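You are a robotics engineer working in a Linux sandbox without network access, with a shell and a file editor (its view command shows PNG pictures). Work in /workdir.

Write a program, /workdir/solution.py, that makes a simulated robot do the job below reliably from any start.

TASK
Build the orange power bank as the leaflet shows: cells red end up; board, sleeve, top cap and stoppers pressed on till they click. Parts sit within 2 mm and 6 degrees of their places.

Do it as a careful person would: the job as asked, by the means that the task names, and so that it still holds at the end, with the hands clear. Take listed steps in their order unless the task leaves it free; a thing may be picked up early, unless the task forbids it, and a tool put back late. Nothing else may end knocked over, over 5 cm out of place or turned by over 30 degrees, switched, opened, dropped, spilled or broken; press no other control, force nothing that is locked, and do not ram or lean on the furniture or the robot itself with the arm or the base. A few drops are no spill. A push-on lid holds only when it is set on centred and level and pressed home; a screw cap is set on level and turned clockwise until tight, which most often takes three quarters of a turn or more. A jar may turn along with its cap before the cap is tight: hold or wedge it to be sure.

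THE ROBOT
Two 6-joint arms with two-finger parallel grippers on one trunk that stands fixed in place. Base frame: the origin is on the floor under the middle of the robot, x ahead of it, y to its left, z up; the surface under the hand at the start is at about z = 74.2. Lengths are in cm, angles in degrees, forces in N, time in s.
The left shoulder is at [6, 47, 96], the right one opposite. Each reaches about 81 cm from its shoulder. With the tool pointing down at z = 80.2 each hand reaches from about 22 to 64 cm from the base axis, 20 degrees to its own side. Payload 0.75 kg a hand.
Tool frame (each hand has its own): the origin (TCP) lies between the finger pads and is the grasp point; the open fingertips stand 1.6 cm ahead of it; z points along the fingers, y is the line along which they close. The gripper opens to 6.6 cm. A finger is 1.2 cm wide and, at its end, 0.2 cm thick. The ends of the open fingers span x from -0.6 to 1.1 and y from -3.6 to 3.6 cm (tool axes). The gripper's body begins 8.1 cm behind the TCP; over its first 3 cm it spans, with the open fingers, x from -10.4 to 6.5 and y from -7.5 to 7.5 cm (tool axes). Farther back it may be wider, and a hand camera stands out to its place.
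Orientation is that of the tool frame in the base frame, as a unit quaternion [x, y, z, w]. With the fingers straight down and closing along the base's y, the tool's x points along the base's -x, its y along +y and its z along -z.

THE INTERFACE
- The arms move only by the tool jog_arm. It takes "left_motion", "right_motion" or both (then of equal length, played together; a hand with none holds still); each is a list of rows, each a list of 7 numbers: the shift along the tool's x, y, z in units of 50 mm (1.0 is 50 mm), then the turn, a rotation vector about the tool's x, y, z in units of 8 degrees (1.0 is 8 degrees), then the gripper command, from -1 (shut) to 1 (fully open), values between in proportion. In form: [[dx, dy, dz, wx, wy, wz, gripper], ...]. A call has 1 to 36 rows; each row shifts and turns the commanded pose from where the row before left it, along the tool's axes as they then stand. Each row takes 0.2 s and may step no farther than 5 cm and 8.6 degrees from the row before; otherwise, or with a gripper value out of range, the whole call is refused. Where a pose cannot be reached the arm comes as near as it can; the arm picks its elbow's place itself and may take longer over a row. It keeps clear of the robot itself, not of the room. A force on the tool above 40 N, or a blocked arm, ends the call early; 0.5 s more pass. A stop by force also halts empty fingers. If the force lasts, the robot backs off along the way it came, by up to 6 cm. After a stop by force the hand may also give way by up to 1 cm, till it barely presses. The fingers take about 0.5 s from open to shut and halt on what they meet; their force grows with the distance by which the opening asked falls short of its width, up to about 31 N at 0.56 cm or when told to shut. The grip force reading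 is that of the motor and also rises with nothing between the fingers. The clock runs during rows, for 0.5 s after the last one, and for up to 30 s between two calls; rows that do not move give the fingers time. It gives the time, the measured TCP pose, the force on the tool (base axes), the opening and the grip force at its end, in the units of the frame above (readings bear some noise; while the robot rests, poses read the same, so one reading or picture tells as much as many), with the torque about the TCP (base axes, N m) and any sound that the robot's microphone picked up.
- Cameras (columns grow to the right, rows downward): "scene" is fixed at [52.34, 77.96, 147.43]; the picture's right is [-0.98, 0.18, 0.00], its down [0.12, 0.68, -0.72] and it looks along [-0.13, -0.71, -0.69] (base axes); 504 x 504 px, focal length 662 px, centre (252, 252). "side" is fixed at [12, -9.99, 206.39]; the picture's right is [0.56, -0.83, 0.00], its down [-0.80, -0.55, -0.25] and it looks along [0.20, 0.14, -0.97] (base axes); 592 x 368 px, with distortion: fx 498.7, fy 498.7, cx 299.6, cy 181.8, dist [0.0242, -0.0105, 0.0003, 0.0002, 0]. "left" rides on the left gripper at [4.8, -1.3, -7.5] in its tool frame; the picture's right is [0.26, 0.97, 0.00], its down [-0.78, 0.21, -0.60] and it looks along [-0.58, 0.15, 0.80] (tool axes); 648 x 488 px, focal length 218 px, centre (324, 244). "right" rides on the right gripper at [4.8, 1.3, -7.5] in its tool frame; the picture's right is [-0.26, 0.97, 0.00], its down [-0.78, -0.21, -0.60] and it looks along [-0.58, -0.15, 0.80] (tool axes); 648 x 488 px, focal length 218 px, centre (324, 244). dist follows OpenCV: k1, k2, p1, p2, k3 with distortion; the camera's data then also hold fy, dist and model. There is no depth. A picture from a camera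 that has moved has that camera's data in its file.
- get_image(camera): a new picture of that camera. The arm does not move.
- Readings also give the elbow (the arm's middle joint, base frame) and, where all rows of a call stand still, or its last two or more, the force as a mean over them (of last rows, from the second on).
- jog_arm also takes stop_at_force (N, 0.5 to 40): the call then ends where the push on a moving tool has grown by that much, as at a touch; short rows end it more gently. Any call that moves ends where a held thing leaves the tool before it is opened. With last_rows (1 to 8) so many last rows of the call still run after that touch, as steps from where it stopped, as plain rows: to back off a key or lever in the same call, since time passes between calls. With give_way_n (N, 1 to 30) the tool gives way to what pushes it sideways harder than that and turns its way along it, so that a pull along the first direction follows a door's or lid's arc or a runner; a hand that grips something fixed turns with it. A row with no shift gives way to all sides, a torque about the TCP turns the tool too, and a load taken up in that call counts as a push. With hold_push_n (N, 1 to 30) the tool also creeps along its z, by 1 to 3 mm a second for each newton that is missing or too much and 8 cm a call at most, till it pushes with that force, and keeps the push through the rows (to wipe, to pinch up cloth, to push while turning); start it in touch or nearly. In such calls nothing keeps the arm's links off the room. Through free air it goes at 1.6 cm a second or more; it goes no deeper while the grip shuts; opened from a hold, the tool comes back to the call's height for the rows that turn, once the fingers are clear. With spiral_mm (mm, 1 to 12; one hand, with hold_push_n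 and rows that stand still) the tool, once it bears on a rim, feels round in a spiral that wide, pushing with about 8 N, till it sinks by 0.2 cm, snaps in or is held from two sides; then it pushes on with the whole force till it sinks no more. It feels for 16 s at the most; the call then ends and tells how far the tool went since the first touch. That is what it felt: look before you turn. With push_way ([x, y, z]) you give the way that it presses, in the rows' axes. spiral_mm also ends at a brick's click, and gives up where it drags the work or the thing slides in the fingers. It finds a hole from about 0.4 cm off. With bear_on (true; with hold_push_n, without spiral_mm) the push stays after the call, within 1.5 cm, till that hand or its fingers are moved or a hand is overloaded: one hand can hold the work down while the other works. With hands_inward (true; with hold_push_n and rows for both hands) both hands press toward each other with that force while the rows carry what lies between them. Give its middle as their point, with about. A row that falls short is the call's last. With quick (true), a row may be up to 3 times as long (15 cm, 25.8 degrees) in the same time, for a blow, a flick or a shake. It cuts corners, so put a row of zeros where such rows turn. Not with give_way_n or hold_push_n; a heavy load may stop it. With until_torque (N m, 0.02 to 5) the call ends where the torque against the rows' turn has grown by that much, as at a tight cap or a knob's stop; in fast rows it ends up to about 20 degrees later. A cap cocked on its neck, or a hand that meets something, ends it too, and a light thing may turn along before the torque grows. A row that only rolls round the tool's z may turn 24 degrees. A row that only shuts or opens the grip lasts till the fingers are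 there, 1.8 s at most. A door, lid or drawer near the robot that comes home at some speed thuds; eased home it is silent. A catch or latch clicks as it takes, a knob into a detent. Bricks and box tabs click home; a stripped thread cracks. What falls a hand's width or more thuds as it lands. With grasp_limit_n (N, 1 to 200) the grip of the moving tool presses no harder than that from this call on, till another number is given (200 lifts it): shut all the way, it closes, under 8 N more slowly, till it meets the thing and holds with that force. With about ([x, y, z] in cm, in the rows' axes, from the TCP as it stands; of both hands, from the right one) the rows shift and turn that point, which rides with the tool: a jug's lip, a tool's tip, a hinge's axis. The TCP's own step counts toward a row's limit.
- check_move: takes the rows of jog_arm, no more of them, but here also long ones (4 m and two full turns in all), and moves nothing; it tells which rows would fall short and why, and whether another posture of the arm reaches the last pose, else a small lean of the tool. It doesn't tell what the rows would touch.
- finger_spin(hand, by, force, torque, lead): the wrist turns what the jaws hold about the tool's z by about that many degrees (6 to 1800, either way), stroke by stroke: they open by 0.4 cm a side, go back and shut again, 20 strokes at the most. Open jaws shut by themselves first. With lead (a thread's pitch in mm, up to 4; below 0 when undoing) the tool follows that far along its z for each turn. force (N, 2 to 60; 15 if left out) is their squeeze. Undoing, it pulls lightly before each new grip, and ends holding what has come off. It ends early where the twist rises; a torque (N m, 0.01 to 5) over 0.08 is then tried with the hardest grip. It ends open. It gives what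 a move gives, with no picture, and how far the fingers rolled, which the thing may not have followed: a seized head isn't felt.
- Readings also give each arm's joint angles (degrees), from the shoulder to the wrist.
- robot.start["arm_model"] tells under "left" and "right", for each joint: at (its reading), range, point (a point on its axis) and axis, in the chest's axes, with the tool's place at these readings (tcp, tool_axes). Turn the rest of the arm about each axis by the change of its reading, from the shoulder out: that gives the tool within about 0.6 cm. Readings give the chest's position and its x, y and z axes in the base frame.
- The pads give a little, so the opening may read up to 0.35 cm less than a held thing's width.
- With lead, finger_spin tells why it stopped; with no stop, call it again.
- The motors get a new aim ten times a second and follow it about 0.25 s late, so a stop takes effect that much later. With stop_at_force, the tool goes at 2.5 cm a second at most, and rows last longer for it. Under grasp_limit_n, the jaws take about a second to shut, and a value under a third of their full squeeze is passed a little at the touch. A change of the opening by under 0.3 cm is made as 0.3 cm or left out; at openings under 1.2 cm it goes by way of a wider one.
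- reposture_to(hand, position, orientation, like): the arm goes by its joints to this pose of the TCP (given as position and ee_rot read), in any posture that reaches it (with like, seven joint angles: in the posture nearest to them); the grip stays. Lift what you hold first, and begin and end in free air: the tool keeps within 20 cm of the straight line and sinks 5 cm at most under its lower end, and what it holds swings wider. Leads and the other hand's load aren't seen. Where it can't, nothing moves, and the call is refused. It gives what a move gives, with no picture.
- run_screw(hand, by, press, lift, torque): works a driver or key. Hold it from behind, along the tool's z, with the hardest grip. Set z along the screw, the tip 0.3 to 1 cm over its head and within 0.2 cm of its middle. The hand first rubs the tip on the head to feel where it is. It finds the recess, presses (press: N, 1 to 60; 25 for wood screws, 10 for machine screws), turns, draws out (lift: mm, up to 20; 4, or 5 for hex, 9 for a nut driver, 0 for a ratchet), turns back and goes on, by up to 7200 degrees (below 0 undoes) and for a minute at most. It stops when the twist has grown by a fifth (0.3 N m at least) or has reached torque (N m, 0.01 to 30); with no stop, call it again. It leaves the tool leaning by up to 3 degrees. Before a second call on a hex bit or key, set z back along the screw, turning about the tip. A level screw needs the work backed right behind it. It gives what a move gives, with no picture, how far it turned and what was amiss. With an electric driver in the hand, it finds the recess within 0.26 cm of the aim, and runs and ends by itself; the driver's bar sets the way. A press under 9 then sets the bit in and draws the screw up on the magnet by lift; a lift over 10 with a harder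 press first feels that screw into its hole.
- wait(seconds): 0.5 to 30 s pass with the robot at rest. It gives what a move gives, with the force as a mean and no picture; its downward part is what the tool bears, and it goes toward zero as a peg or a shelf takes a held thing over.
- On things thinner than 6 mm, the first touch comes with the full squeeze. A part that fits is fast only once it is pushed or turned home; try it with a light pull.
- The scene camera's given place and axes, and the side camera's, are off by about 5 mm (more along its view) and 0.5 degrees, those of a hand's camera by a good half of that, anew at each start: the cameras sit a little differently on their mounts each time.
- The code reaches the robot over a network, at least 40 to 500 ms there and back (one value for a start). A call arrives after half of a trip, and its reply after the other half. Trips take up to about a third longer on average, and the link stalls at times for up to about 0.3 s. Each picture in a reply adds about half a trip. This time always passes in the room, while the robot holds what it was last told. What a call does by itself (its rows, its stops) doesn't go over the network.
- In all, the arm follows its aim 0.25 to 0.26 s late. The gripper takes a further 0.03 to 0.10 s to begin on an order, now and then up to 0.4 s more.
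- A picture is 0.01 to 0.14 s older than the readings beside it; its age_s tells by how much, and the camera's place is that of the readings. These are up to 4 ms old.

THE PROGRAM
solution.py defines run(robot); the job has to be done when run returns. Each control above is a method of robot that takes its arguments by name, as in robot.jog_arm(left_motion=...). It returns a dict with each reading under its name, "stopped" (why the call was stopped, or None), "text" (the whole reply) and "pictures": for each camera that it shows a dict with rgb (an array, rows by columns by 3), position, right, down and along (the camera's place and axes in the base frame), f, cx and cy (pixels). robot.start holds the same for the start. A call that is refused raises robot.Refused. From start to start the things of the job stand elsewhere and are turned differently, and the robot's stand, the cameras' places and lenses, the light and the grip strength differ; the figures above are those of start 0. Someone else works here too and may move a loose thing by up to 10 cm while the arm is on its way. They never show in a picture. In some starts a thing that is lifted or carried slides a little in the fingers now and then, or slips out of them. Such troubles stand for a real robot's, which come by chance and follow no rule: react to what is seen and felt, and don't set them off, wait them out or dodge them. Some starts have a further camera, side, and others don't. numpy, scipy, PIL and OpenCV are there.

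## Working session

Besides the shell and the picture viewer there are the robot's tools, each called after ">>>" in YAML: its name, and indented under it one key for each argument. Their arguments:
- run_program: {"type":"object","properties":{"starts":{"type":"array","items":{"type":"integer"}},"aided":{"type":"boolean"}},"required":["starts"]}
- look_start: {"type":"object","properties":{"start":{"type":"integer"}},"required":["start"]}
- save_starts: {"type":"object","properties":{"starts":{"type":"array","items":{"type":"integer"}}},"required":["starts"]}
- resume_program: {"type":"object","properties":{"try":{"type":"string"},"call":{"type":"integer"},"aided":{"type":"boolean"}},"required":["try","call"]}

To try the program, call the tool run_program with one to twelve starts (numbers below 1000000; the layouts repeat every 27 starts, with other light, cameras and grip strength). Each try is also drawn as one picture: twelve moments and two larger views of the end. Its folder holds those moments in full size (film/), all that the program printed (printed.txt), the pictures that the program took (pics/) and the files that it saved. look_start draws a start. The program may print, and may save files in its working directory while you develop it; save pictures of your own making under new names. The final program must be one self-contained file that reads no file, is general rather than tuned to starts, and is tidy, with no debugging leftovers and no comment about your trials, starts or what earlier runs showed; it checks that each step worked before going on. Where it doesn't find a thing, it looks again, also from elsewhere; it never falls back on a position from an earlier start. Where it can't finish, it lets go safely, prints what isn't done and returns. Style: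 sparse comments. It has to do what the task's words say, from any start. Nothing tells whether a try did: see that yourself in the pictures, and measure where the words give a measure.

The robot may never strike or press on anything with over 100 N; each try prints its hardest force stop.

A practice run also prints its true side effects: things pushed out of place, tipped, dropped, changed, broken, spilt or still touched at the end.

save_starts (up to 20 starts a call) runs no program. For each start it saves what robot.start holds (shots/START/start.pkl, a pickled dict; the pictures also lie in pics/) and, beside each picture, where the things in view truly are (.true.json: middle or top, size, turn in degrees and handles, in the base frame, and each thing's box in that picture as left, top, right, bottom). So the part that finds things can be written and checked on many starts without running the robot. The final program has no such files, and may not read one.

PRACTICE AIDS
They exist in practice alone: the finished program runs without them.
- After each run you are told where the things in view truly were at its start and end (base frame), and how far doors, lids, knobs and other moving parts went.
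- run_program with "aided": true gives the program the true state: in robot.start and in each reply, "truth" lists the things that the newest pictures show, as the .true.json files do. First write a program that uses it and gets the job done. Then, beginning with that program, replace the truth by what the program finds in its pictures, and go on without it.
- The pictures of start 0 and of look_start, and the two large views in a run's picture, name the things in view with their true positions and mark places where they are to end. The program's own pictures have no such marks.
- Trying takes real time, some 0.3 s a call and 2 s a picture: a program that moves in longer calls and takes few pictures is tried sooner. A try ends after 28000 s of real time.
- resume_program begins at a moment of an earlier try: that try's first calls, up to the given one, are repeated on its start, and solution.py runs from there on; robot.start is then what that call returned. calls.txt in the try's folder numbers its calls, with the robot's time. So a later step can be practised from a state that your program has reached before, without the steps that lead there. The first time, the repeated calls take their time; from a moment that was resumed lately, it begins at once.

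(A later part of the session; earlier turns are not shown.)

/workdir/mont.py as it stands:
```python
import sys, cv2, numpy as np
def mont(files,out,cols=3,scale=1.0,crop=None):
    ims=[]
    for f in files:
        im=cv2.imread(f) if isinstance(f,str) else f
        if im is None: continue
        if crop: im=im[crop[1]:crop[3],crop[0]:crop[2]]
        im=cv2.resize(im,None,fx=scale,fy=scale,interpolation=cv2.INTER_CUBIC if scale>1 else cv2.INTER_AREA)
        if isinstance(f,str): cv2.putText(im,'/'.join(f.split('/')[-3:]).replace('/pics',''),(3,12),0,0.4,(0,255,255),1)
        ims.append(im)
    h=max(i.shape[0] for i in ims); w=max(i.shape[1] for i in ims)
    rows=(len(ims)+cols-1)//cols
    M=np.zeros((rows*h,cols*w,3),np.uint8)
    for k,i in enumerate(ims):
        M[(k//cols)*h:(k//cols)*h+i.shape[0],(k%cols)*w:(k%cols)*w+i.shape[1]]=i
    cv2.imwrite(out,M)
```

View /workdir/v/a.png

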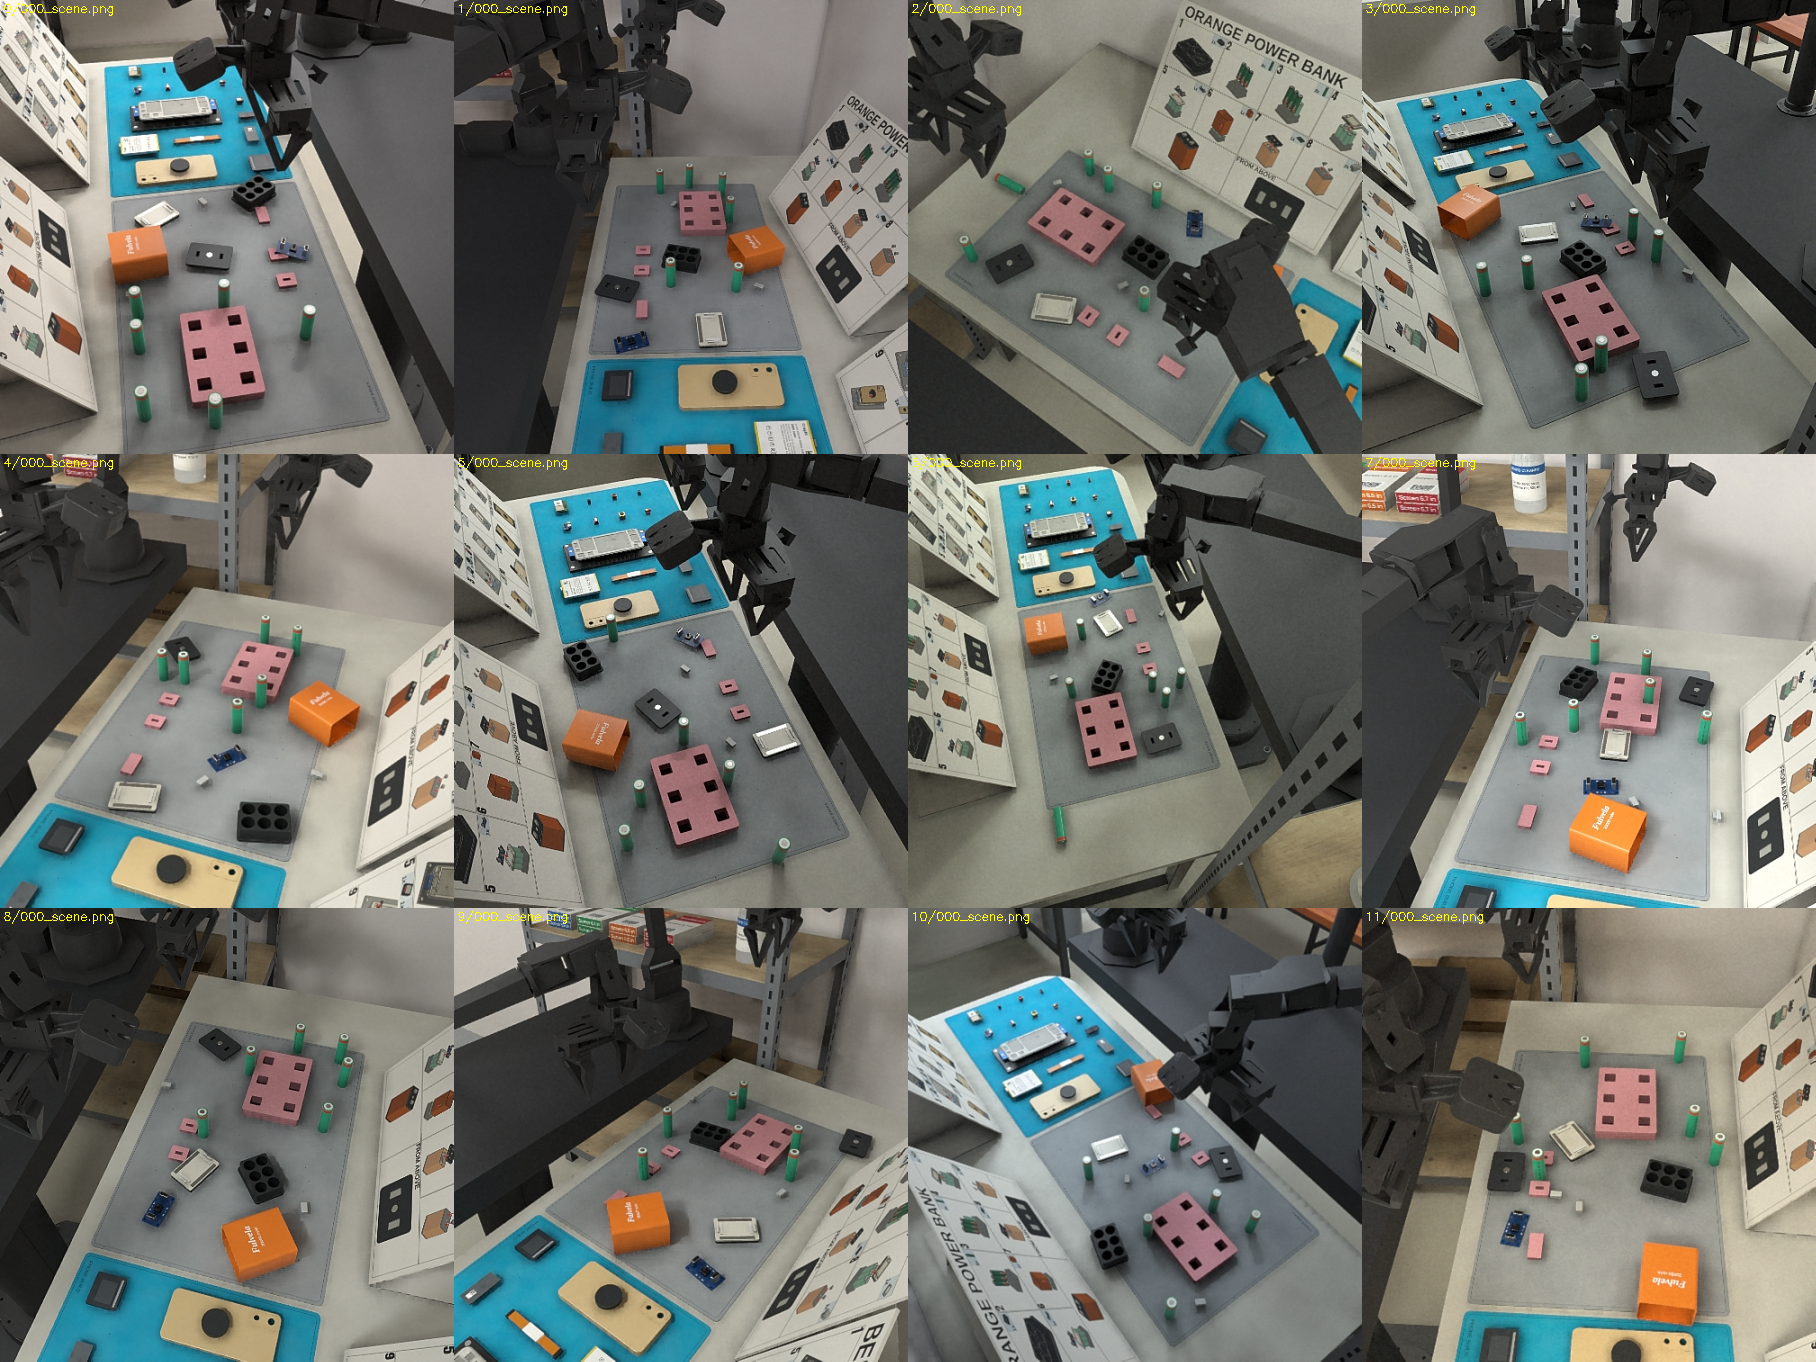

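View /workdir/v/b.png

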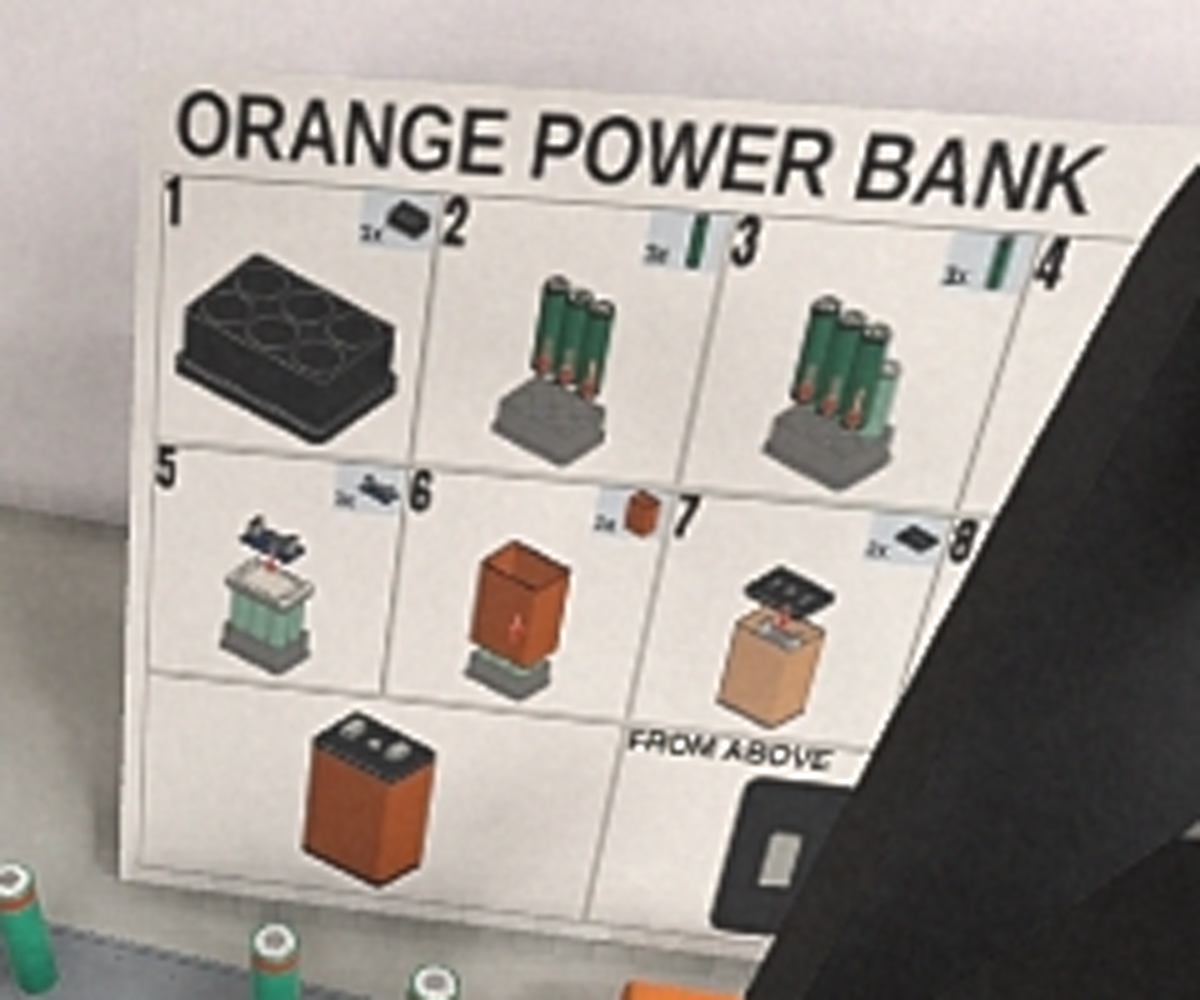

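```bash
cd /workdir; python3 -c "
from mont import *
mont([f'shots/{i}/pics/000_scene.png' for i in range(12,27)],'v/a.png',4,0.9)
"
python3 - <<'E'
import json,pickle
for s in range(27):
    d=pickle.load(open(f'/workdir/shots/{s}/start.pkl','rb'))
    T={}
    for c in d['pictures']:
        for t in json.load(open(f'/workdir/shots/{s}/pics/000_{c}.true.json'))['things']:
            T[(t['name'],tuple(t['centre']))]=t
    print(s,' | '.join(f"{k[1]} {t['yaw']:.0f}/{t['tilt']}" for k,t in T.items() if k[0].split()[-1] in('cell',) ))
    for k,t in T.items():
        ex={a:b for a,b in t.items() if a not in('name','centre','size','yaw','tilt','foot_top_z','box')}
        if ex: print('   ',k,ex)
    print('     ',set(k[0] for k in T)-{'lithium cell','cell carrier','contact frame','charger board','case sleeve','top cap','dust stopper'})
E
```

```text
0 (55.4, 36.9, 77.4) 174/0 | (55.4, 26.2, 77.4) 161/0 | (55.2, 20.1, 77.4) 93/0 | (46.3, 39.5, 77.4) 140/0 | (30.8, 27.9, 77.4) 52/0 | (42.0, 20.9, 77.4) -39/0
      {'back shell', 'flex cable', 'upper cover'}
1 (49.5, 37.7, 77.4) 157/0 | (50.2, 27.3, 77.4) 17/0 | (49.1, 5.8, 77.4) -83/0 | (41.7, 41.8, 77.4) -75/0 | (34.4, 39.4, 77.4) 136/0 | (36.7, 7.4, 77.4) -94/0
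      {'back shell', 'upper cover', 'lower cover'}
2 (61.0, 40.4, 77.4) -6/0 | (59.8, 35.0, 77.4) -157/0 | (61.8, 25.4, 77.4) -96/0 | (49.5, 51.3, 74.9) 2/90 | (33.4, 45.9, 77.4) 78/0 | (42.8, 15.4, 77.4) 11/0
      {'back shell', 'upper cover', 'lower cover'}
3 (50.5, 41.2, 77.4) 141/0 | (49.8, 18.3, 77.4) -106/0 | (56.9, 16.8, 77.4) 72/0 | (46.1, 38.1, 77.4) 162/0 | (27.2, 21.5, 77.4) -76/0 | (28.2, 14.5, 77.4) 9/0
      {'back shell', 'flex cable', 'upper cover'}
4 (49.2, 37.9, 77.4) 5/0 | (46.7, 20.9, 77.4) 171/0 | (44.6, 13.6, 77.4) 169/0 | (42.4, 39.4, 77.4) -149/0 | (31.7, 23.0, 77.4) 95/0 | (27.6, 22.7, 77.4) -57/0
      {'back shell', 'upper cover', 'lower cover'}
5 (55.8, 34.2, 77.4) 18/0 | (52.1, 28.1, 77.4) -165/0 | (48.5, -7.2, 77.4) -54/0 | (35.1, 42.8, 77.4) -118/0 | (38.0, 29.0, 77.4) -162/0 | (42.3, 19.4, 77.4) 149/0
      {'back shell', 'upper cover', 'lower cover'}
6 (61.4, 46.5, 74.9) 178/90 | (54.2, 19.2, 77.4) -70/0 | (49.1, 4.3, 77.4) -38/0 | (35.2, 26.5, 77.4) 27/0 | (36.8, 22.0, 77.4) 106/0 | (30.7, 22.7, 77.4) 177/0
      {'back shell', 'upper cover', 'lower cover'}
7 (45.7, 38.6, 77.4) 68/0 | (47.0, 29.5, 77.4) -50/0 | (57.2, 22.2, 77.4) 4/0 | (34.9, 41.9, 77.4) 92/0 | (34.6, 21.3, 77.4) 81/0 | (26.5, 16.6, 77.4) 38/0
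      {'back shell', 'upper cover', 'lower cover'}
8 (58.8, 39.6, 77.4) -142/0 | (60.2, 33.9, 77.4) 102/0 | (58.5, 22.7, 77.4) -37/0 | (50.6, 40.2, 77.4) -23/0 | (43.0, 32.2, 77.4) 161/0 | (38.7, 16.2, 77.4) 135/0
      {'back shell', 'upper cover', 'lower cover'}
9 (33.8, 39.0, 77.4) 94/0 | (53.0, 24.1, 77.4) -75/0 | (50.4, 31.1, 77.4) 77/0 | (34.3, 34.0, 77.4) -108/0 | (27.0, 21.3, 77.4) 103/0 | (31.5, 8.5, 77.4) 42/0
      {'back shell', 'upper cover', 'lower cover'}
10 (55.7, 38.5, 77.4) 106/0 | (50.0, 24.3, 77.4) 100/0 | (52.4, 7.4, 77.4) 28/0 | (36.6, 27.4, 77.4) 137/0 | (33.8, 34.8, 77.4) -128/0 | (33.8, 11.6, 77.4) 8/0
      {'back shell', 'upper cover', 'lower cover'}
11 (58.3, 46.4, 77.4) 176/0 | (63.2, 22.9, 77.4) -109/0 | (59.7, 28.6, 77.4) 40/0 | (41.3, 44.3, 77.4) -51/0 | (31.4, 25.7, 77.4) 143/0 | (35.8, 18.4, 77.4) 22/0
      {'upper cover', 'lower cover', 'camera window'}
12 (56.2, 47.7, 77.4) -75/0 | (63.1, 21.5, 77.4) -39/0 | (49.8, 25.5, 77.4) 115/0 | (37.7, 39.8, 77.4) 161/0 | (31.3, 37.5, 77.4) 42/0 | (41.7, 19.3, 77.4) -9/0
      {'upper cover', 'lower cover', 'camera window'}
13 (47.0, 34.5, 77.4) -90/0 | (57.0, 28.9, 77.4) 108/0 | (43.3, 18.7, 77.4) -133/0 | (38.0, 37.1, 77.4) 179/0 | (35.8, 32.9, 77.4) 71/0 | (37.7, 21.6, 77.4) 87/0
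      {'leaflet', 'upper cover', 'lower cover'}
14 (53.8, 30.0, 77.4) 82/0 | (54.1, 35.4, 77.4) 140/0 | (56.7, 12.2, 77.4) 180/0 | (31.9, 32.3, 77.4) 50/0 | (31.2, 37.4, 77.4) 164/0 | (36.1, 27.9, 77.4) -104/0
      {'back shell', 'upper cover', 'lower cover'}
15 (48.8, 43.7, 77.4) 73/0 | (52.4, 35.3, 77.4) 110/0 | (42.0, -2.8, 77.4) 166/0 | (34.8, 43.0, 77.4) -24/0 | (36.0, 34.5, 77.4) 70/0 | (37.1, 20.5, 77.4) 58/0
      {'back shell', 'upper cover', 'lower cover'}
16 (54.6, 28.7, 77.4) 137/0 | (45.8, 21.0, 77.4) -129/0 | (48.3, 9.2, 77.4) -73/0 | (43.7, 38.1, 77.4) -119/0 | (31.2, 29.8, 77.4) 3/0 | (45.9, -3.2, 77.4) -143/0
      {'leaflet', 'upper cover', 'back shell'}
17 (36.6, 31.7, 77.4) 28/0 | (47.0, 29.5, 77.4) -50/0 | (57.3, -4.7, 77.4) 142/0 | (29.7, 41.7, 77.4) -63/0 | (29.9, 25.6, 77.4) -93/0 | (35.0, 22.7, 77.4) 90/0
      {'back shell', 'flex cable', 'upper cover'}
18 (43.4, 43.2, 77.4) 60/0 | (54.4, 34.7, 77.4) 58/0 | (44.9, 0.5, 77.4) 3/0 | (34.9, 47.1, 77.4) 6/0 | (26.4, 41.6, 77.4) 134/0 | (40.4, 24.2, 77.4) -109/0
      {'back shell', 'flex cable', 'upper cover'}
19 (43.5, 39.7, 77.4) 118/0 | (47.0, 29.5, 77.4) -50/0 | (58.3, 21.6, 77.4) 135/0 | (28.7, 42.5, 77.4) 44/0 | (32.4, 26.0, 77.4) 148/0 | (28.1, 17.2, 77.4) 124/0
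      {'back shell', 'flex cable', 'upper cover'}
20 (53.1, 33.8, 77.4) -33/0 | (47.0, 29.5, 77.4) -50/0 | (41.7, 8.3, 77.4) 118/0 | (37.7, 31.9, 77.4) -108/0 | (36.9, 24.4, 77.4) 43/0 | (32.3, 4.3, 77.4) 126/0
      {'back shell', 'upper cover', 'lower cover'}
21 (43.7, 37.9, 77.4) 88/0 | (47.0, 29.5, 77.4) -50/0 | (46.4, -6.2, 77.4) -138/0 | (38.0, 30.0, 77.4) -34/0 | (37.1, 21.8, 77.4) 162/0 | (26.7, 34.5, 77.4) 6/0
      {'back shell', 'flex cable', 'upper cover'}
22 (48.0, 33.6, 77.4) -46/0 | (61.7, 33.3, 77.4) 147/0 | (49.8, 15.0, 77.4) -92/0 | (41.6, 41.6, 77.4) -27/0 | (54.7, 39.9, 77.4) 114/0 | (48.0, 28.4, 77.4) -76/0
      {'back shell', 'upper cover', 'lower cover'}
23 (37.8, 34.5, 77.4) 26/0 | (51.9, 24.1, 77.4) 83/0 | (57.5, 20.4, 77.4) 146/0 | (39.9, 41.6, 77.4) 45/0 | (37.8, 27.6, 77.4) 168/0 | (48.9, -6.5, 77.4) 9/0
      {'back shell', 'upper cover', 'lower cover'}
24 (50.2, 40.5, 77.4) 98/0 | (56.4, 13.2, 77.4) 87/0 | (56.0, 30.3, 77.4) 90/0 | (37.5, 40.5, 77.4) -69/0 | (39.8, 21.1, 77.4) 79/0 | (26.4, 17.0, 77.4) -59/0
      {'back shell', 'flex cable', 'upper cover'}
25 (55.8, 40.7, 77.4) -27/0 | (47.0, 29.5, 77.4) -50/0 | (44.4, 20.4, 77.4) -123/0 | (28.6, 42.1, 77.4) 169/0 | (41.0, 29.5, 77.4) 70/0 | (37.3, 14.1, 77.4) 175/0
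      {'back shell', 'upper cover', 'lower cover'}
26 (53.9, 36.4, 77.4) -176/0 | (52.3, 25.1, 77.4) -124/0 | (36.1, 8.6, 77.4) 108/0 | (41.0, 34.5, 77.4) 30/0 | (29.8, 13.8, 77.4) 91/0 | (36.8, -3.4, 77.4) -8/0
      {'back shell', 'flex cable', 'upper cover'}
```

View /workdir/v/a.png

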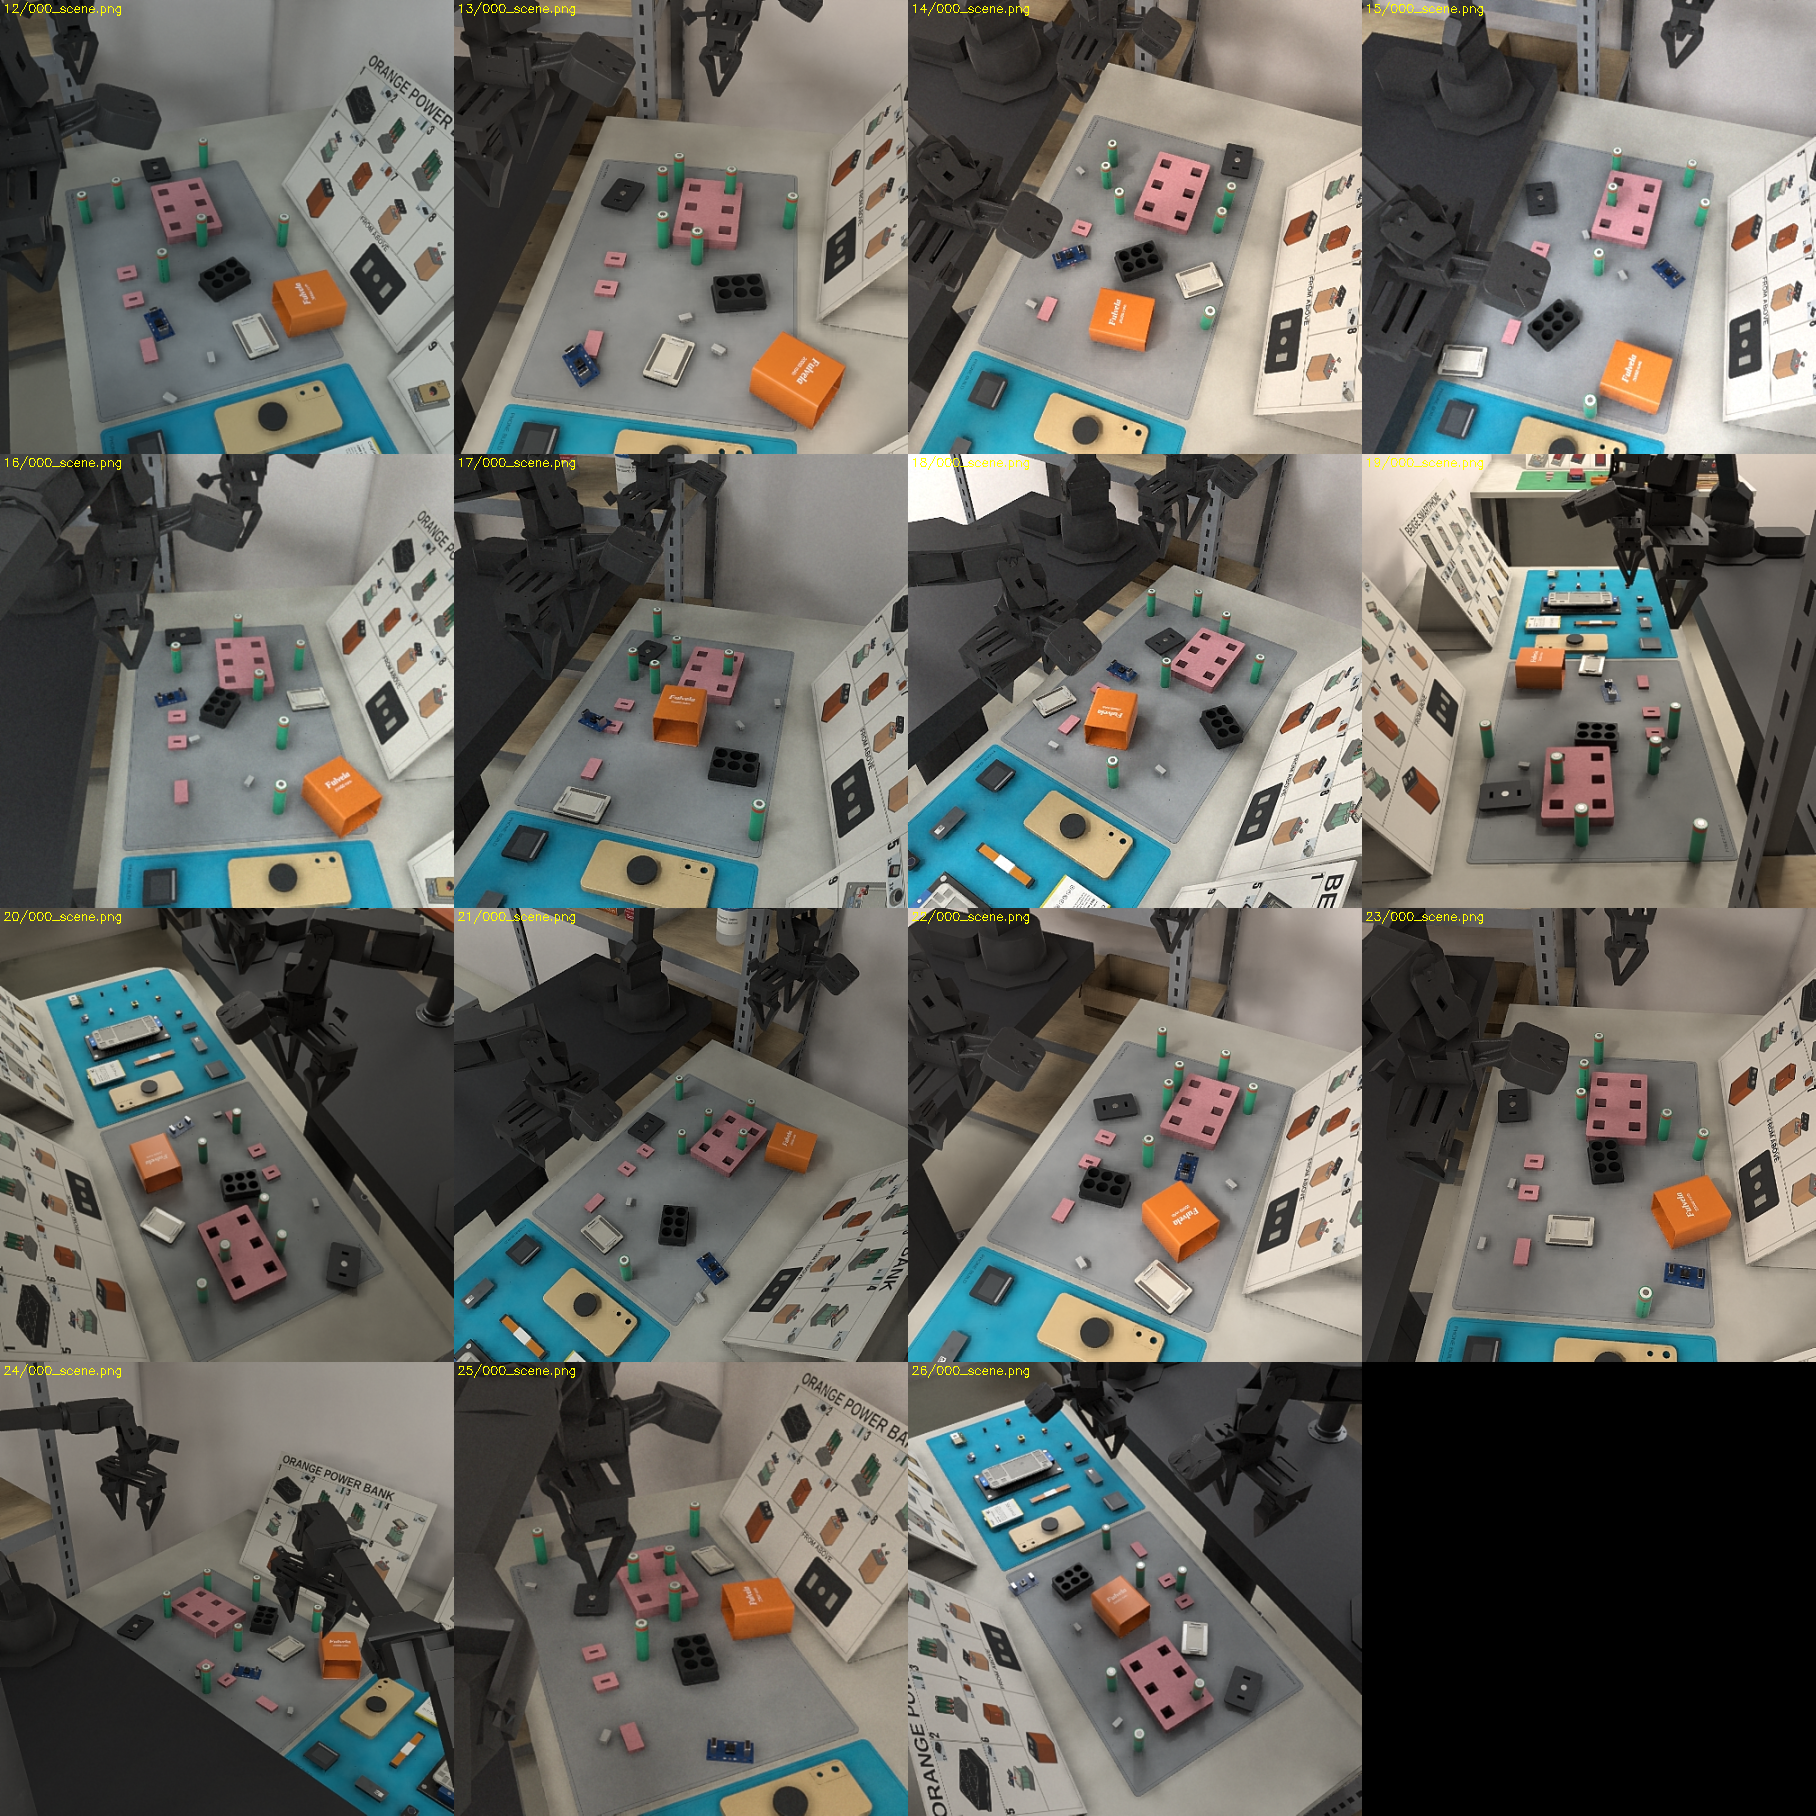

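>>> look_start:
  start: 2

```text
t: 0.0
left_position: [34.05, 36.92, 107.6]
left_ee_rot: [0.001, 1.0, 0.002, -0.007]
left_force: [-0.5, 0.1, 0.2]
left_ft_torque: [0.0, 0.0, 0.02]
left_opening: 6.6
left_gripper_force: 0.1
left_joint angles: [19.7, -11.0, 0.0, 99.1, 0.1, 92.8, 19.6]
left_elbow: [6.11, 47.0, 126.6]
right_position: [35.2, 0.08, 95.37]
right_ee_rot: [-0.002, 1.0, -0.008, -0.004]
right_force: [0.1, 0.6, 0.7]
right_ft_torque: [-0.01, 0.01, -0.02]
right_opening: 6.6
right_gripper_force: 0.1
right_joint angles: [58.2, 46.8, 0.0, 37.3, 0.0, 97.0, 58.0]
right_elbow: [19.69, -25.0, 112.19]
chest position: [-0.01, 0.0, 96.0]
chest axes: [[1.0, -0.0002, 0.0], [0.0002, 1.0, 0.0], [0.0, 0.0, 1.0]]
pictures: runs/003_start2/pics/000_scene.png, runs/003_start2/pics/000_right.png, runs/003_start2/pics/000_left.png, runs/003_start2/pics/000_side.png
```

View /workdir/runs/003_start2/pics/000_scene.png

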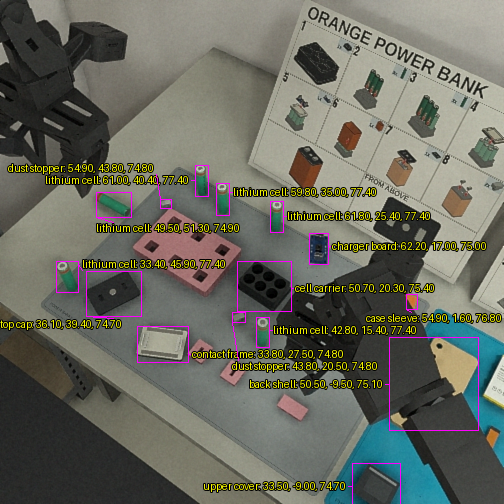

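View /workdir/shots/2/pics/000_left.png

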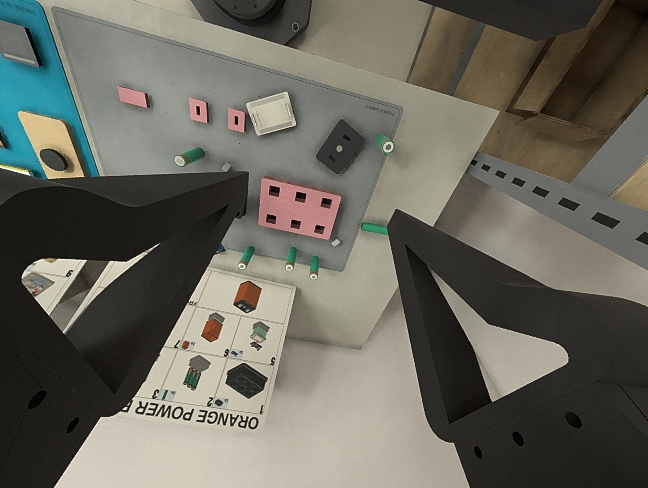

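```bash
cd /workdir; cat > solution.py <<'E'
import numpy as np, os, sys, time, pickle
from scipy.spatial.transform import Rotation as Rot
def pose(r,h): return np.array(r[h+'_position']),Rot.from_quat(r[h+'_ee_rot']).as_matrix()
def rows_to(p0,R0,p1,R1,g,step=3.0,ang=7.0):
    rv=Rot.from_matrix(R0.T@R1).as_rotvec()
    n=int(max(1,np.ceil(np.linalg.norm(p1-p0)/step),np.ceil(np.degrees(np.linalg.norm(rv))/ang)))
    rows=[];R=R0
    for i in range(n):
        rows.append([*(R.T@(p1-p0)/n/5),*(np.degrees(rv)/n/8),g])
        R=R@Rot.from_rotvec(rv/n).as_matrix()
    return [[float(x) for x in r] for r in rows]
D=np.diag([-1.,1,-1])
def run(robot):
    print(os.getcwd(),os.listdir('.'),sys.version,os.cpu_count())
    print([a for a in dir(robot) if not a.startswith('_')])
    r=robot.start
    print(r.keys())
    p,R=pose(r,'left')
    def go(p1,R1,g=1.0):
        nonlocal p,R,r
        t=time.time()
        r=robot.jog_arm(left_motion=rows_to(p,R,np.array(p1,float),R1,g))
        p,R=np.array(p1,float),R1
        q,Q=pose(r,'left')
        print('cmd',p,'err',np.round(q-p,2),np.round(np.degrees(Rot.from_matrix(Q@R.T).as_rotvec()),2),r['left_force'],r['t'],list(r['pictures']),round(time.time()-t,2))
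    go(p,R)
    print(r['text'])
    go(p,R)
    for i in range(6): go(p+[0.1,0,0],R)
    for i in range(6): go(p+[-0.1,0,0],R)
    for i in range(5): go(p+[0,0.1,0],R)
    for i in range(5): go(p+[0,0,0.1],R)
    go([45,20,95],D)
    r=robot.get_image(camera='left'); print(r['text'])
    go([55,22,95],Rot.from_euler('y',-10,degrees=True).as_matrix()@D)
    r=robot.get_image(camera='left')
    print(robot.check_move(left_motion=[[0,0,0,0,0,0,1],[-10,0,0,0,0,0,1]]))
E
```

```text
(no output)
```

>>> run_program:
  starts: [0]
  aided: true

```text
start 0: the program ran to its end; ended at 30 s after 29 calls; force stops 0; side effects: none; picture: runs/004_start0/film.png
truly, at the start (base frame, cm): cell carrier middle [31.9, -4.6, 75.4], turned 33.0 degrees; lithium cell middle [55.4, 36.9, 77.4], turned 174.0 degrees; lithium cell middle [55.4, 26.2, 77.4], turned 161.0 degrees; lithium cell middle [55.2, 20.1, 77.4], turned 93.0 degrees; lithium cell middle [46.3, 39.5, 77.4], turned 140.0 degrees; lithium cell middle [30.8, 27.9, 77.4], turned 52.0 degrees; lithium cell middle [42.0, 20.9, 77.4], turned -39.0 degrees; contact frame middle [50.4, -1.7, 74.8], turned -148.0 degrees; charger board middle [28.3, 10.7, 75.5], turned -25.0 degrees; case sleeve middle [54.3, 9.3, 76.8], turned 95.0 degrees; top cap middle [42.5, 9.8, 74.7], turned 162.0 degrees; dust stopper middle [41.7, -3.8, 74.8], turned 25.0 degrees; dust stopper middle [56.0, 16.1, 74.8], turned -92.0 degrees; upper cover middle [28.5, -14.0, 74.7], turned -90.0 degrees; back shell middle [45.5, -14.5, 75.1], turned -90.0 degrees; flex cable middle [40.0, -24.0, 74.8], turned -90.0 degrees
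truly, at the end (base frame, cm): cell carrier middle [31.9, -4.6, 75.4], turned 33.0 degrees; lithium cell middle [55.4, 36.9, 77.4], turned 174.0 degrees; lithium cell middle [55.4, 26.2, 77.4], turned 161.0 degrees; lithium cell middle [55.2, 20.1, 77.4], turned 93.0 degrees; lithium cell middle [46.3, 39.5, 77.4], turned 140.0 degrees; lithium cell middle [30.8, 27.9, 77.4], turned 52.0 degrees; lithium cell middle [42.0, 20.9, 77.4], turned -39.0 degrees; contact frame middle [50.4, -1.7, 74.8], turned -148.0 degrees; charger board middle [28.3, 10.7, 75.5], turned -25.0 degrees; case sleeve middle [54.3, 9.3, 76.8], turned 95.0 degrees; top cap middle [42.5, 9.8, 74.7], turned 162.0 degrees; dust stopper middle [41.7, -3.8, 74.8], turned 25.0 degrees; dust stopper middle [56.0, 16.1, 74.8], turned -92.0 degrees; leaflet middle [73.7, 15.8, 87.3], turned -83.0 degrees; upper cover middle [28.5, -14.0, 74.7], turned -90.0 degrees; back shell middle [45.5, -14.5, 75.1], turned -90.0 degrees
[] 1.15
{'stopped': None, 'text': 'left hand would fall short: row 2 (row 2: the arm is stretched; short by 44.1 cm and 0.0 degrees; no clear posture reaches the last pose from here)', 'left hand would fall short': 'row 2 (row 2: the arm is stretched; short by 44.1 cm and 0.0 degrees; no clear posture reaches the last pose from here)', 'truth': [{'name': 'cell carrier', 'centre': [31.9, -4.6, 75.4], 'size': [7.4, 5.2, 2.4], 'yaw': 33.0, 'tilt': 0, 'foot_top_z': [74.2, 76.6]}, {'name': 'lithium cell', 'centre': [55.4, 36.9, 77.4], 'size': [1.8, 1.8, 6.5], 'yaw': 174.0, 'tilt': 0, 'foot_top_z': [74.2, 80.7]}, {'name': 'lithium cell', 'centre': [55.4, 26.2, 77.4], 'size': [1.8, 1.8, 6.5], 'yaw': 161.0, 'tilt': 0, 'foot_top_z': [74.2, 80.7]}, {'name': 'lithium cell', 'centre': [55.2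, 20.1, 77.4], 'size': [1.8, 1.8, 6.5], 'yaw': 93.0, 'tilt': 0, 'foot_top_z': [74.2, 80.7]}, {'name': 'lithium cell', 'centre': [46.3, 39.5, 77.4], 'size': [1.8, 1.8, 6.5], 'yaw': 140.0, 'tilt': 0, 'foot_top_z': [74.2, 80.7]}, {'name': 'lithium cell', 'centre': [30.8, 27.9, 77.4], 'size': [1.8, 1.8, 6.5], 'yaw': 52.0, 'tilt': 0, 'foot_top_z': [74.2, 80.7]}, {'name': 'lithium cell', 'centre': [42.0, 20.9, 77.4], 'size': [1.8, 1.8, 6.5], 'yaw': -39.0, 'tilt': 0, 'foot_top_z': [74.2, 80.7]}, {'name': 'contact frame', 'centre': [50.4, -1.7, 74.8], 'size': [6.9, 4.7, 1.2], 'yaw': -148.0, 'tilt': 0, 'foot_top_z': [74.2, 75.4]}, {'name': 'charger board', 'centre': [28.3, 10.7, 75.5], 'size': [5.6, 3.0, 1.6], 'yaw': -25.0, 'tilt': 10, 'foot_top_z': [74.2, 76.8]}, {'name': 'case sleeve', 'centre': [54.3, 9.3, 76.8], 'size': [7.4, 5.2, 8.7], 'yaw': 95.0, 'tilt': 90, 'foot_top_z': [74.2, 79.4]}, {'name': 'top cap', 'centre': [42.5, 9.8, 74.7], 'size': [7.4, 5.2, 1.0], 'yaw': 162.0, 'tilt': 0, 'foot_top_z': [74.2, 75.2]}, {'name': 'dust stopper', 'centre': [41.7, -3.8, 74.8], 'size': [1.0, 1.8, 1.2], 'yaw': 25.0, 'tilt': 0, 'foot_top_z': [74.2, 75.4]}, {'name': 'dust stopper', 'centre': [56.0, 16.1, 74.8], 'size': [1.0, 1.8, 1.2], 'yaw': -92.0, 'tilt': 0, 'foot_top_z': [74.2, 75.4]}, {'name': 'leaflet', 'centre': [73.7, 15.8, 87.3], 'size': [42.0, 19.3, 26.5], 'yaw': -83.0, 'tilt': 0, 'foot_top_z': [74.0, 100.5]}, {'name': 'upper cover', 'centre': [28.5, -14.0, 74.7], 'size': [4.8, 4.5, 0.6], 'yaw': -90.0, 'tilt': 0, 'foot_top_z': [74.4, 75.0]}, {'name': 'back shell', 'centre': [45.5, -14.5, 75.1], 'size': [7.2, 15.6, 1.9], 'yaw': -90.0, 'tilt': 0, 'foot_top_z': [74.2, 76.1]}], 'pictures': {}}
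```

```bash
cd /workdir; ls runs/004_start0 runs/004_start0/*/; cut -c1-300 runs/004_start0/printed.txt; head -40 runs/004_start0/calls.txt | cut -c1-200
```

```text
runs/004_start0:
calls.txt
film
film.png
pics
printed.txt
solution.py

runs/004_start0/film/:
00_0s.png
01_5s.png
02_5s.png
03_10s.png
04_10s.png
05_16s.png
06_16s.png
07_21s.png
08_21s.png
09_27s.png
10_27s.png
11_30s.png

runs/004_start0/pics/:
000_left.json
000_left.png
000_right.json
000_right.png
000_scene.json
000_scene.png
000_side.json
000_side.png
031_left.json
031_left.png
033_left.json
033_left.png
/workdir/runs/004_start0 ['.link', 'solution.py', 'printed.txt', 'pics'] 3.13.15 (main, Aug  5 2026, 12:25:43) [GCC 15.3.0] 2
['Refused', 'start']
dict_keys(['stopped', 'text', 't', 'left_position', 'left_ee_rot', 'left_force', 'left_ft_torque', 'left_opening', 'left_gripper_force', 'left_joint angles', 'left_elbow', 'right_position', 'right_ee_rot', 'right_force', 'right_ft_torque', 'right_opening', 'right_gripper_force', 'right_joint angles'
cmd [ 36.18  20.93 104.82] err [0.   0.01 0.  ] [0. 0. 0.] [-0.1, 0.2, -0.7] 0.9 [] 0.6
t: 0.9
left_position: [36.18, 20.94, 104.82]
left_ee_rot: [0.001, 1.0, 0.006, -0.006]
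left_force: [-0.1, 0.2, -0.7]
left_mean force: [-0.36, 0.24, -0.37]
left_ft_torque: [-0.08, 0.01, -0.01]
left_opening: 6.59
left_gripper_force: 0.2
left_joint angles: [40.9, 8.3, 0.0, 81.7, -0.1, 90.9, 40.7]
left_elbow: [13.7, 40.3, 124.81]
right_position: [34.58, -6.72, 101.84]
right_ee_rot: [-0.002, 1.0, -0.009, -0.005]
right_force: [-4.8, -7.7, -2.6]
right_mean force: [-4.38, -6.47, -3.32]
right_ft_torque: [0.14, -0.05, 0.0]
right_opening: 6.59
right_gripper_force: 0.1
right_joint angles: [54.7, 29.4, 0.0, 55.7, 0.0, 96.1, 54.4]
right_elbow: [17.51, -30.8, 119.21]
left joints allow a turn about the tool's z of: [210.0, -130.0]
chest position: [0.01, 0.0, 96.01]
chest axes: [[1.0, 0.0, 0.0], [0.0, 1.0, 0.0], [0.0, 0.0, 1.0]]
cmd [ 36.18  20.93 104.82] err [0.   0.01 0.  ] [0. 0. 0.] [-1.7, 0.0, 0.4] 2.0 [] 0.71
cmd [ 36.28  20.93 104.82] err [-0.09  0.01  0.  ] [0. 0. 0.] [-2.0, 2.1, -1.9] 3.0 [] 0.7
cmd [ 36.38  20.93 104.82] err [-0.19  0.    0.01] [0. 0. 0.] [-2.8, 2.0, -1.3] 4.0 [] 0.73
cmd [ 36.48  20.93 104.82] err [-0.27  0.    0.03] [-0.   -0.11 -0.  ] [-5.4, 5.0, -3.9] 5.1 [] 0.71
cmd [ 36.58  20.93 104.82] err [-0.3  -0.02 -0.03] [0. 0. 0.] [-5.4, 4.5, -3.6] 6.1 [] 1.06
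cmd [ 36.68  20.93 104.82] err [-0.29  0.    0.  ] [-0.   -0.11 -0.  ] [-6.2, 5.4, -4.4] 7.2 [] 0.78
cmd [ 36.78  20.93 104.82] err [-0.32  0.    0.08] [-0.   -0.11 -0.  ] [-6.4, 5.2, -4.0] 8.2 [] 0.74
cmd [ 36.68  20.93 104.82] err [-0.2   0.    0.09] [-0.   -0.11 -0.  ] [-2.9, 0.9, -1.5] 9.2 [] 0.7
cmd [ 36.58  20.93 104.82] err [-0.1   0.    0.09] [-0.   -0.11 -0.  ] [-1.6, 1.7, -0.5] 10.3 [] 0.69
cmd [ 36.48  20.93 104.82] err [ 0.01 -0.01  0.09] [-0.   -0.11 -0.  ] [-1.1, 1.6, 0.1] 11.4 [] 0.92
cmd [ 36.38  20.93 104.82] err [ 0.1  -0.01  0.08] [-0.   -0.11 -0.  ] [4.2, -2.4, 2.0] 12.4 [] 0.6
cmd [ 36.28  20.93 104.82] err [ 0.19 -0.01  0.07] [-0.   -0.11 -0.  ] [3.1, -2.4, 1.7] 13.4 [] 0.6
cmd [ 36.18  20.93 104.82] err [ 0.18 -0.04 -0.08] [ 0.11 -0.   -0.  ] [5.0, -4.7, 3.8] 14.5 [] 0.59
cmd [ 36.18  21.03 104.82] err [ 0.14 -0.08 -0.23] [0.23 0.23 0.  ] [6.1, -5.3, 3.4] 15.5 [] 0.56
cmd [ 36.18  21.13 104.82] err [ 0.14 -0.17 -0.24] [0.23 0.23 0.  ] [4.4, -3.4, 2.1] 16.6 [] 0.84
cmd [ 36.18  21.23 104.82] err [ 0.13 -0.26 -0.24] [0.23 0.23 0.  ] [6.4, -5.7, 2.8] 17.6 [] 0.59
cmd [ 36.18  21.33 104.82] err [ 0.08 -0.35 -0.29] [0.34 0.34 0.  ] [7.3, -6.3, 3.1] 18.7 [] 0.6
cmd [ 36.18  21.43 104.82] err [ 0.05 -0.32 -0.41] [0.46 0.46 0.  ] [7.4, -6.0, 3.2] 19.7 [] 0.6
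cmd [ 36.18  21.43 104.92] err [ 0.07 -0.28 -0.51] [0.46 0.46 0.  ] [4.0, -4.5, -0.5] 20.8 [] 0.6
cmd [ 36.18  21.43 105.02] err [ 0.03 -0.23 -0.54] [0.46 0.46 0.  ] [5.2, -4.8, -0.8] 21.8 [] 0.98
cmd [ 36.18  21.43 105.12] err [ 0.   -0.2  -0.62] [0.46 0.46 0.  ] [1.2, -2.2, -1.9] 22.9 [] 0.72
cmd [ 36.18  21.43 105.22] err [ 0.  -0.2 -0.7] [0.46 0.46 0.  ] [2.3, -1.4, -1.7] 23.9 [] 0.74
cmd [ 36.18  21.43 105.32] err [-0.06 -0.16 -0.76] [ 0.69  0.57 -0.  ] [0.3, -0.7, -3.1] 25.0 [] 0.72
cmd [45. 20. 95.] err [-0.36  0.1   0.11] [ 0.23  0.34 -0.11] [-7.2, 4.7, -1.7] 26.9 [] 1.27
taken
cmd [55. 22. 95.] err [-0.45  0.08  0.09] [-0.25  0.71  0.21] [-9.8, 5.2, -1.8] 29.1 [] 1.15
{'stopped': None, 'text': 'left hand would fall short: row 2 (row 2: the arm is stretched; short by 44.1 cm and 0.0 degrees; no clear posture reaches the last pose from here)', 'left hand would fall short': 'row 2 (row 2: the arm is stretched; short by 44.1 cm and 0.0 degrees; no clear posture reach
1 0.9 s jog_arm
2 2.0 s jog_arm
3 3.0 s jog_arm
4 4.0 s jog_arm
5 5.1 s jog_arm
6 6.1 s jog_arm
7 7.2 s jog_arm
8 8.2 s jog_arm
9 9.2 s jog_arm
10 10.3 s jog_arm
11 11.4 s jog_arm
12 12.4 s jog_arm
13 13.4 s jog_arm
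14 14.5 s jog_arm
15 15.5 s jog_arm
16 16.6 s jog_arm
17 17.6 s jog_arm
18 18.7 s jog_arm
19 19.7 s jog_arm
20 20.8 s jog_arm
21 21.8 s jog_arm
22 22.9 s jog_arm
23 23.9 s jog_arm
24 25.0 s jog_arm
25 26.9 s jog_arm
26 27.3 s get_image
27 29.1 s jog_arm
28 29.4 s get_image
29 29.9 s check_move
```

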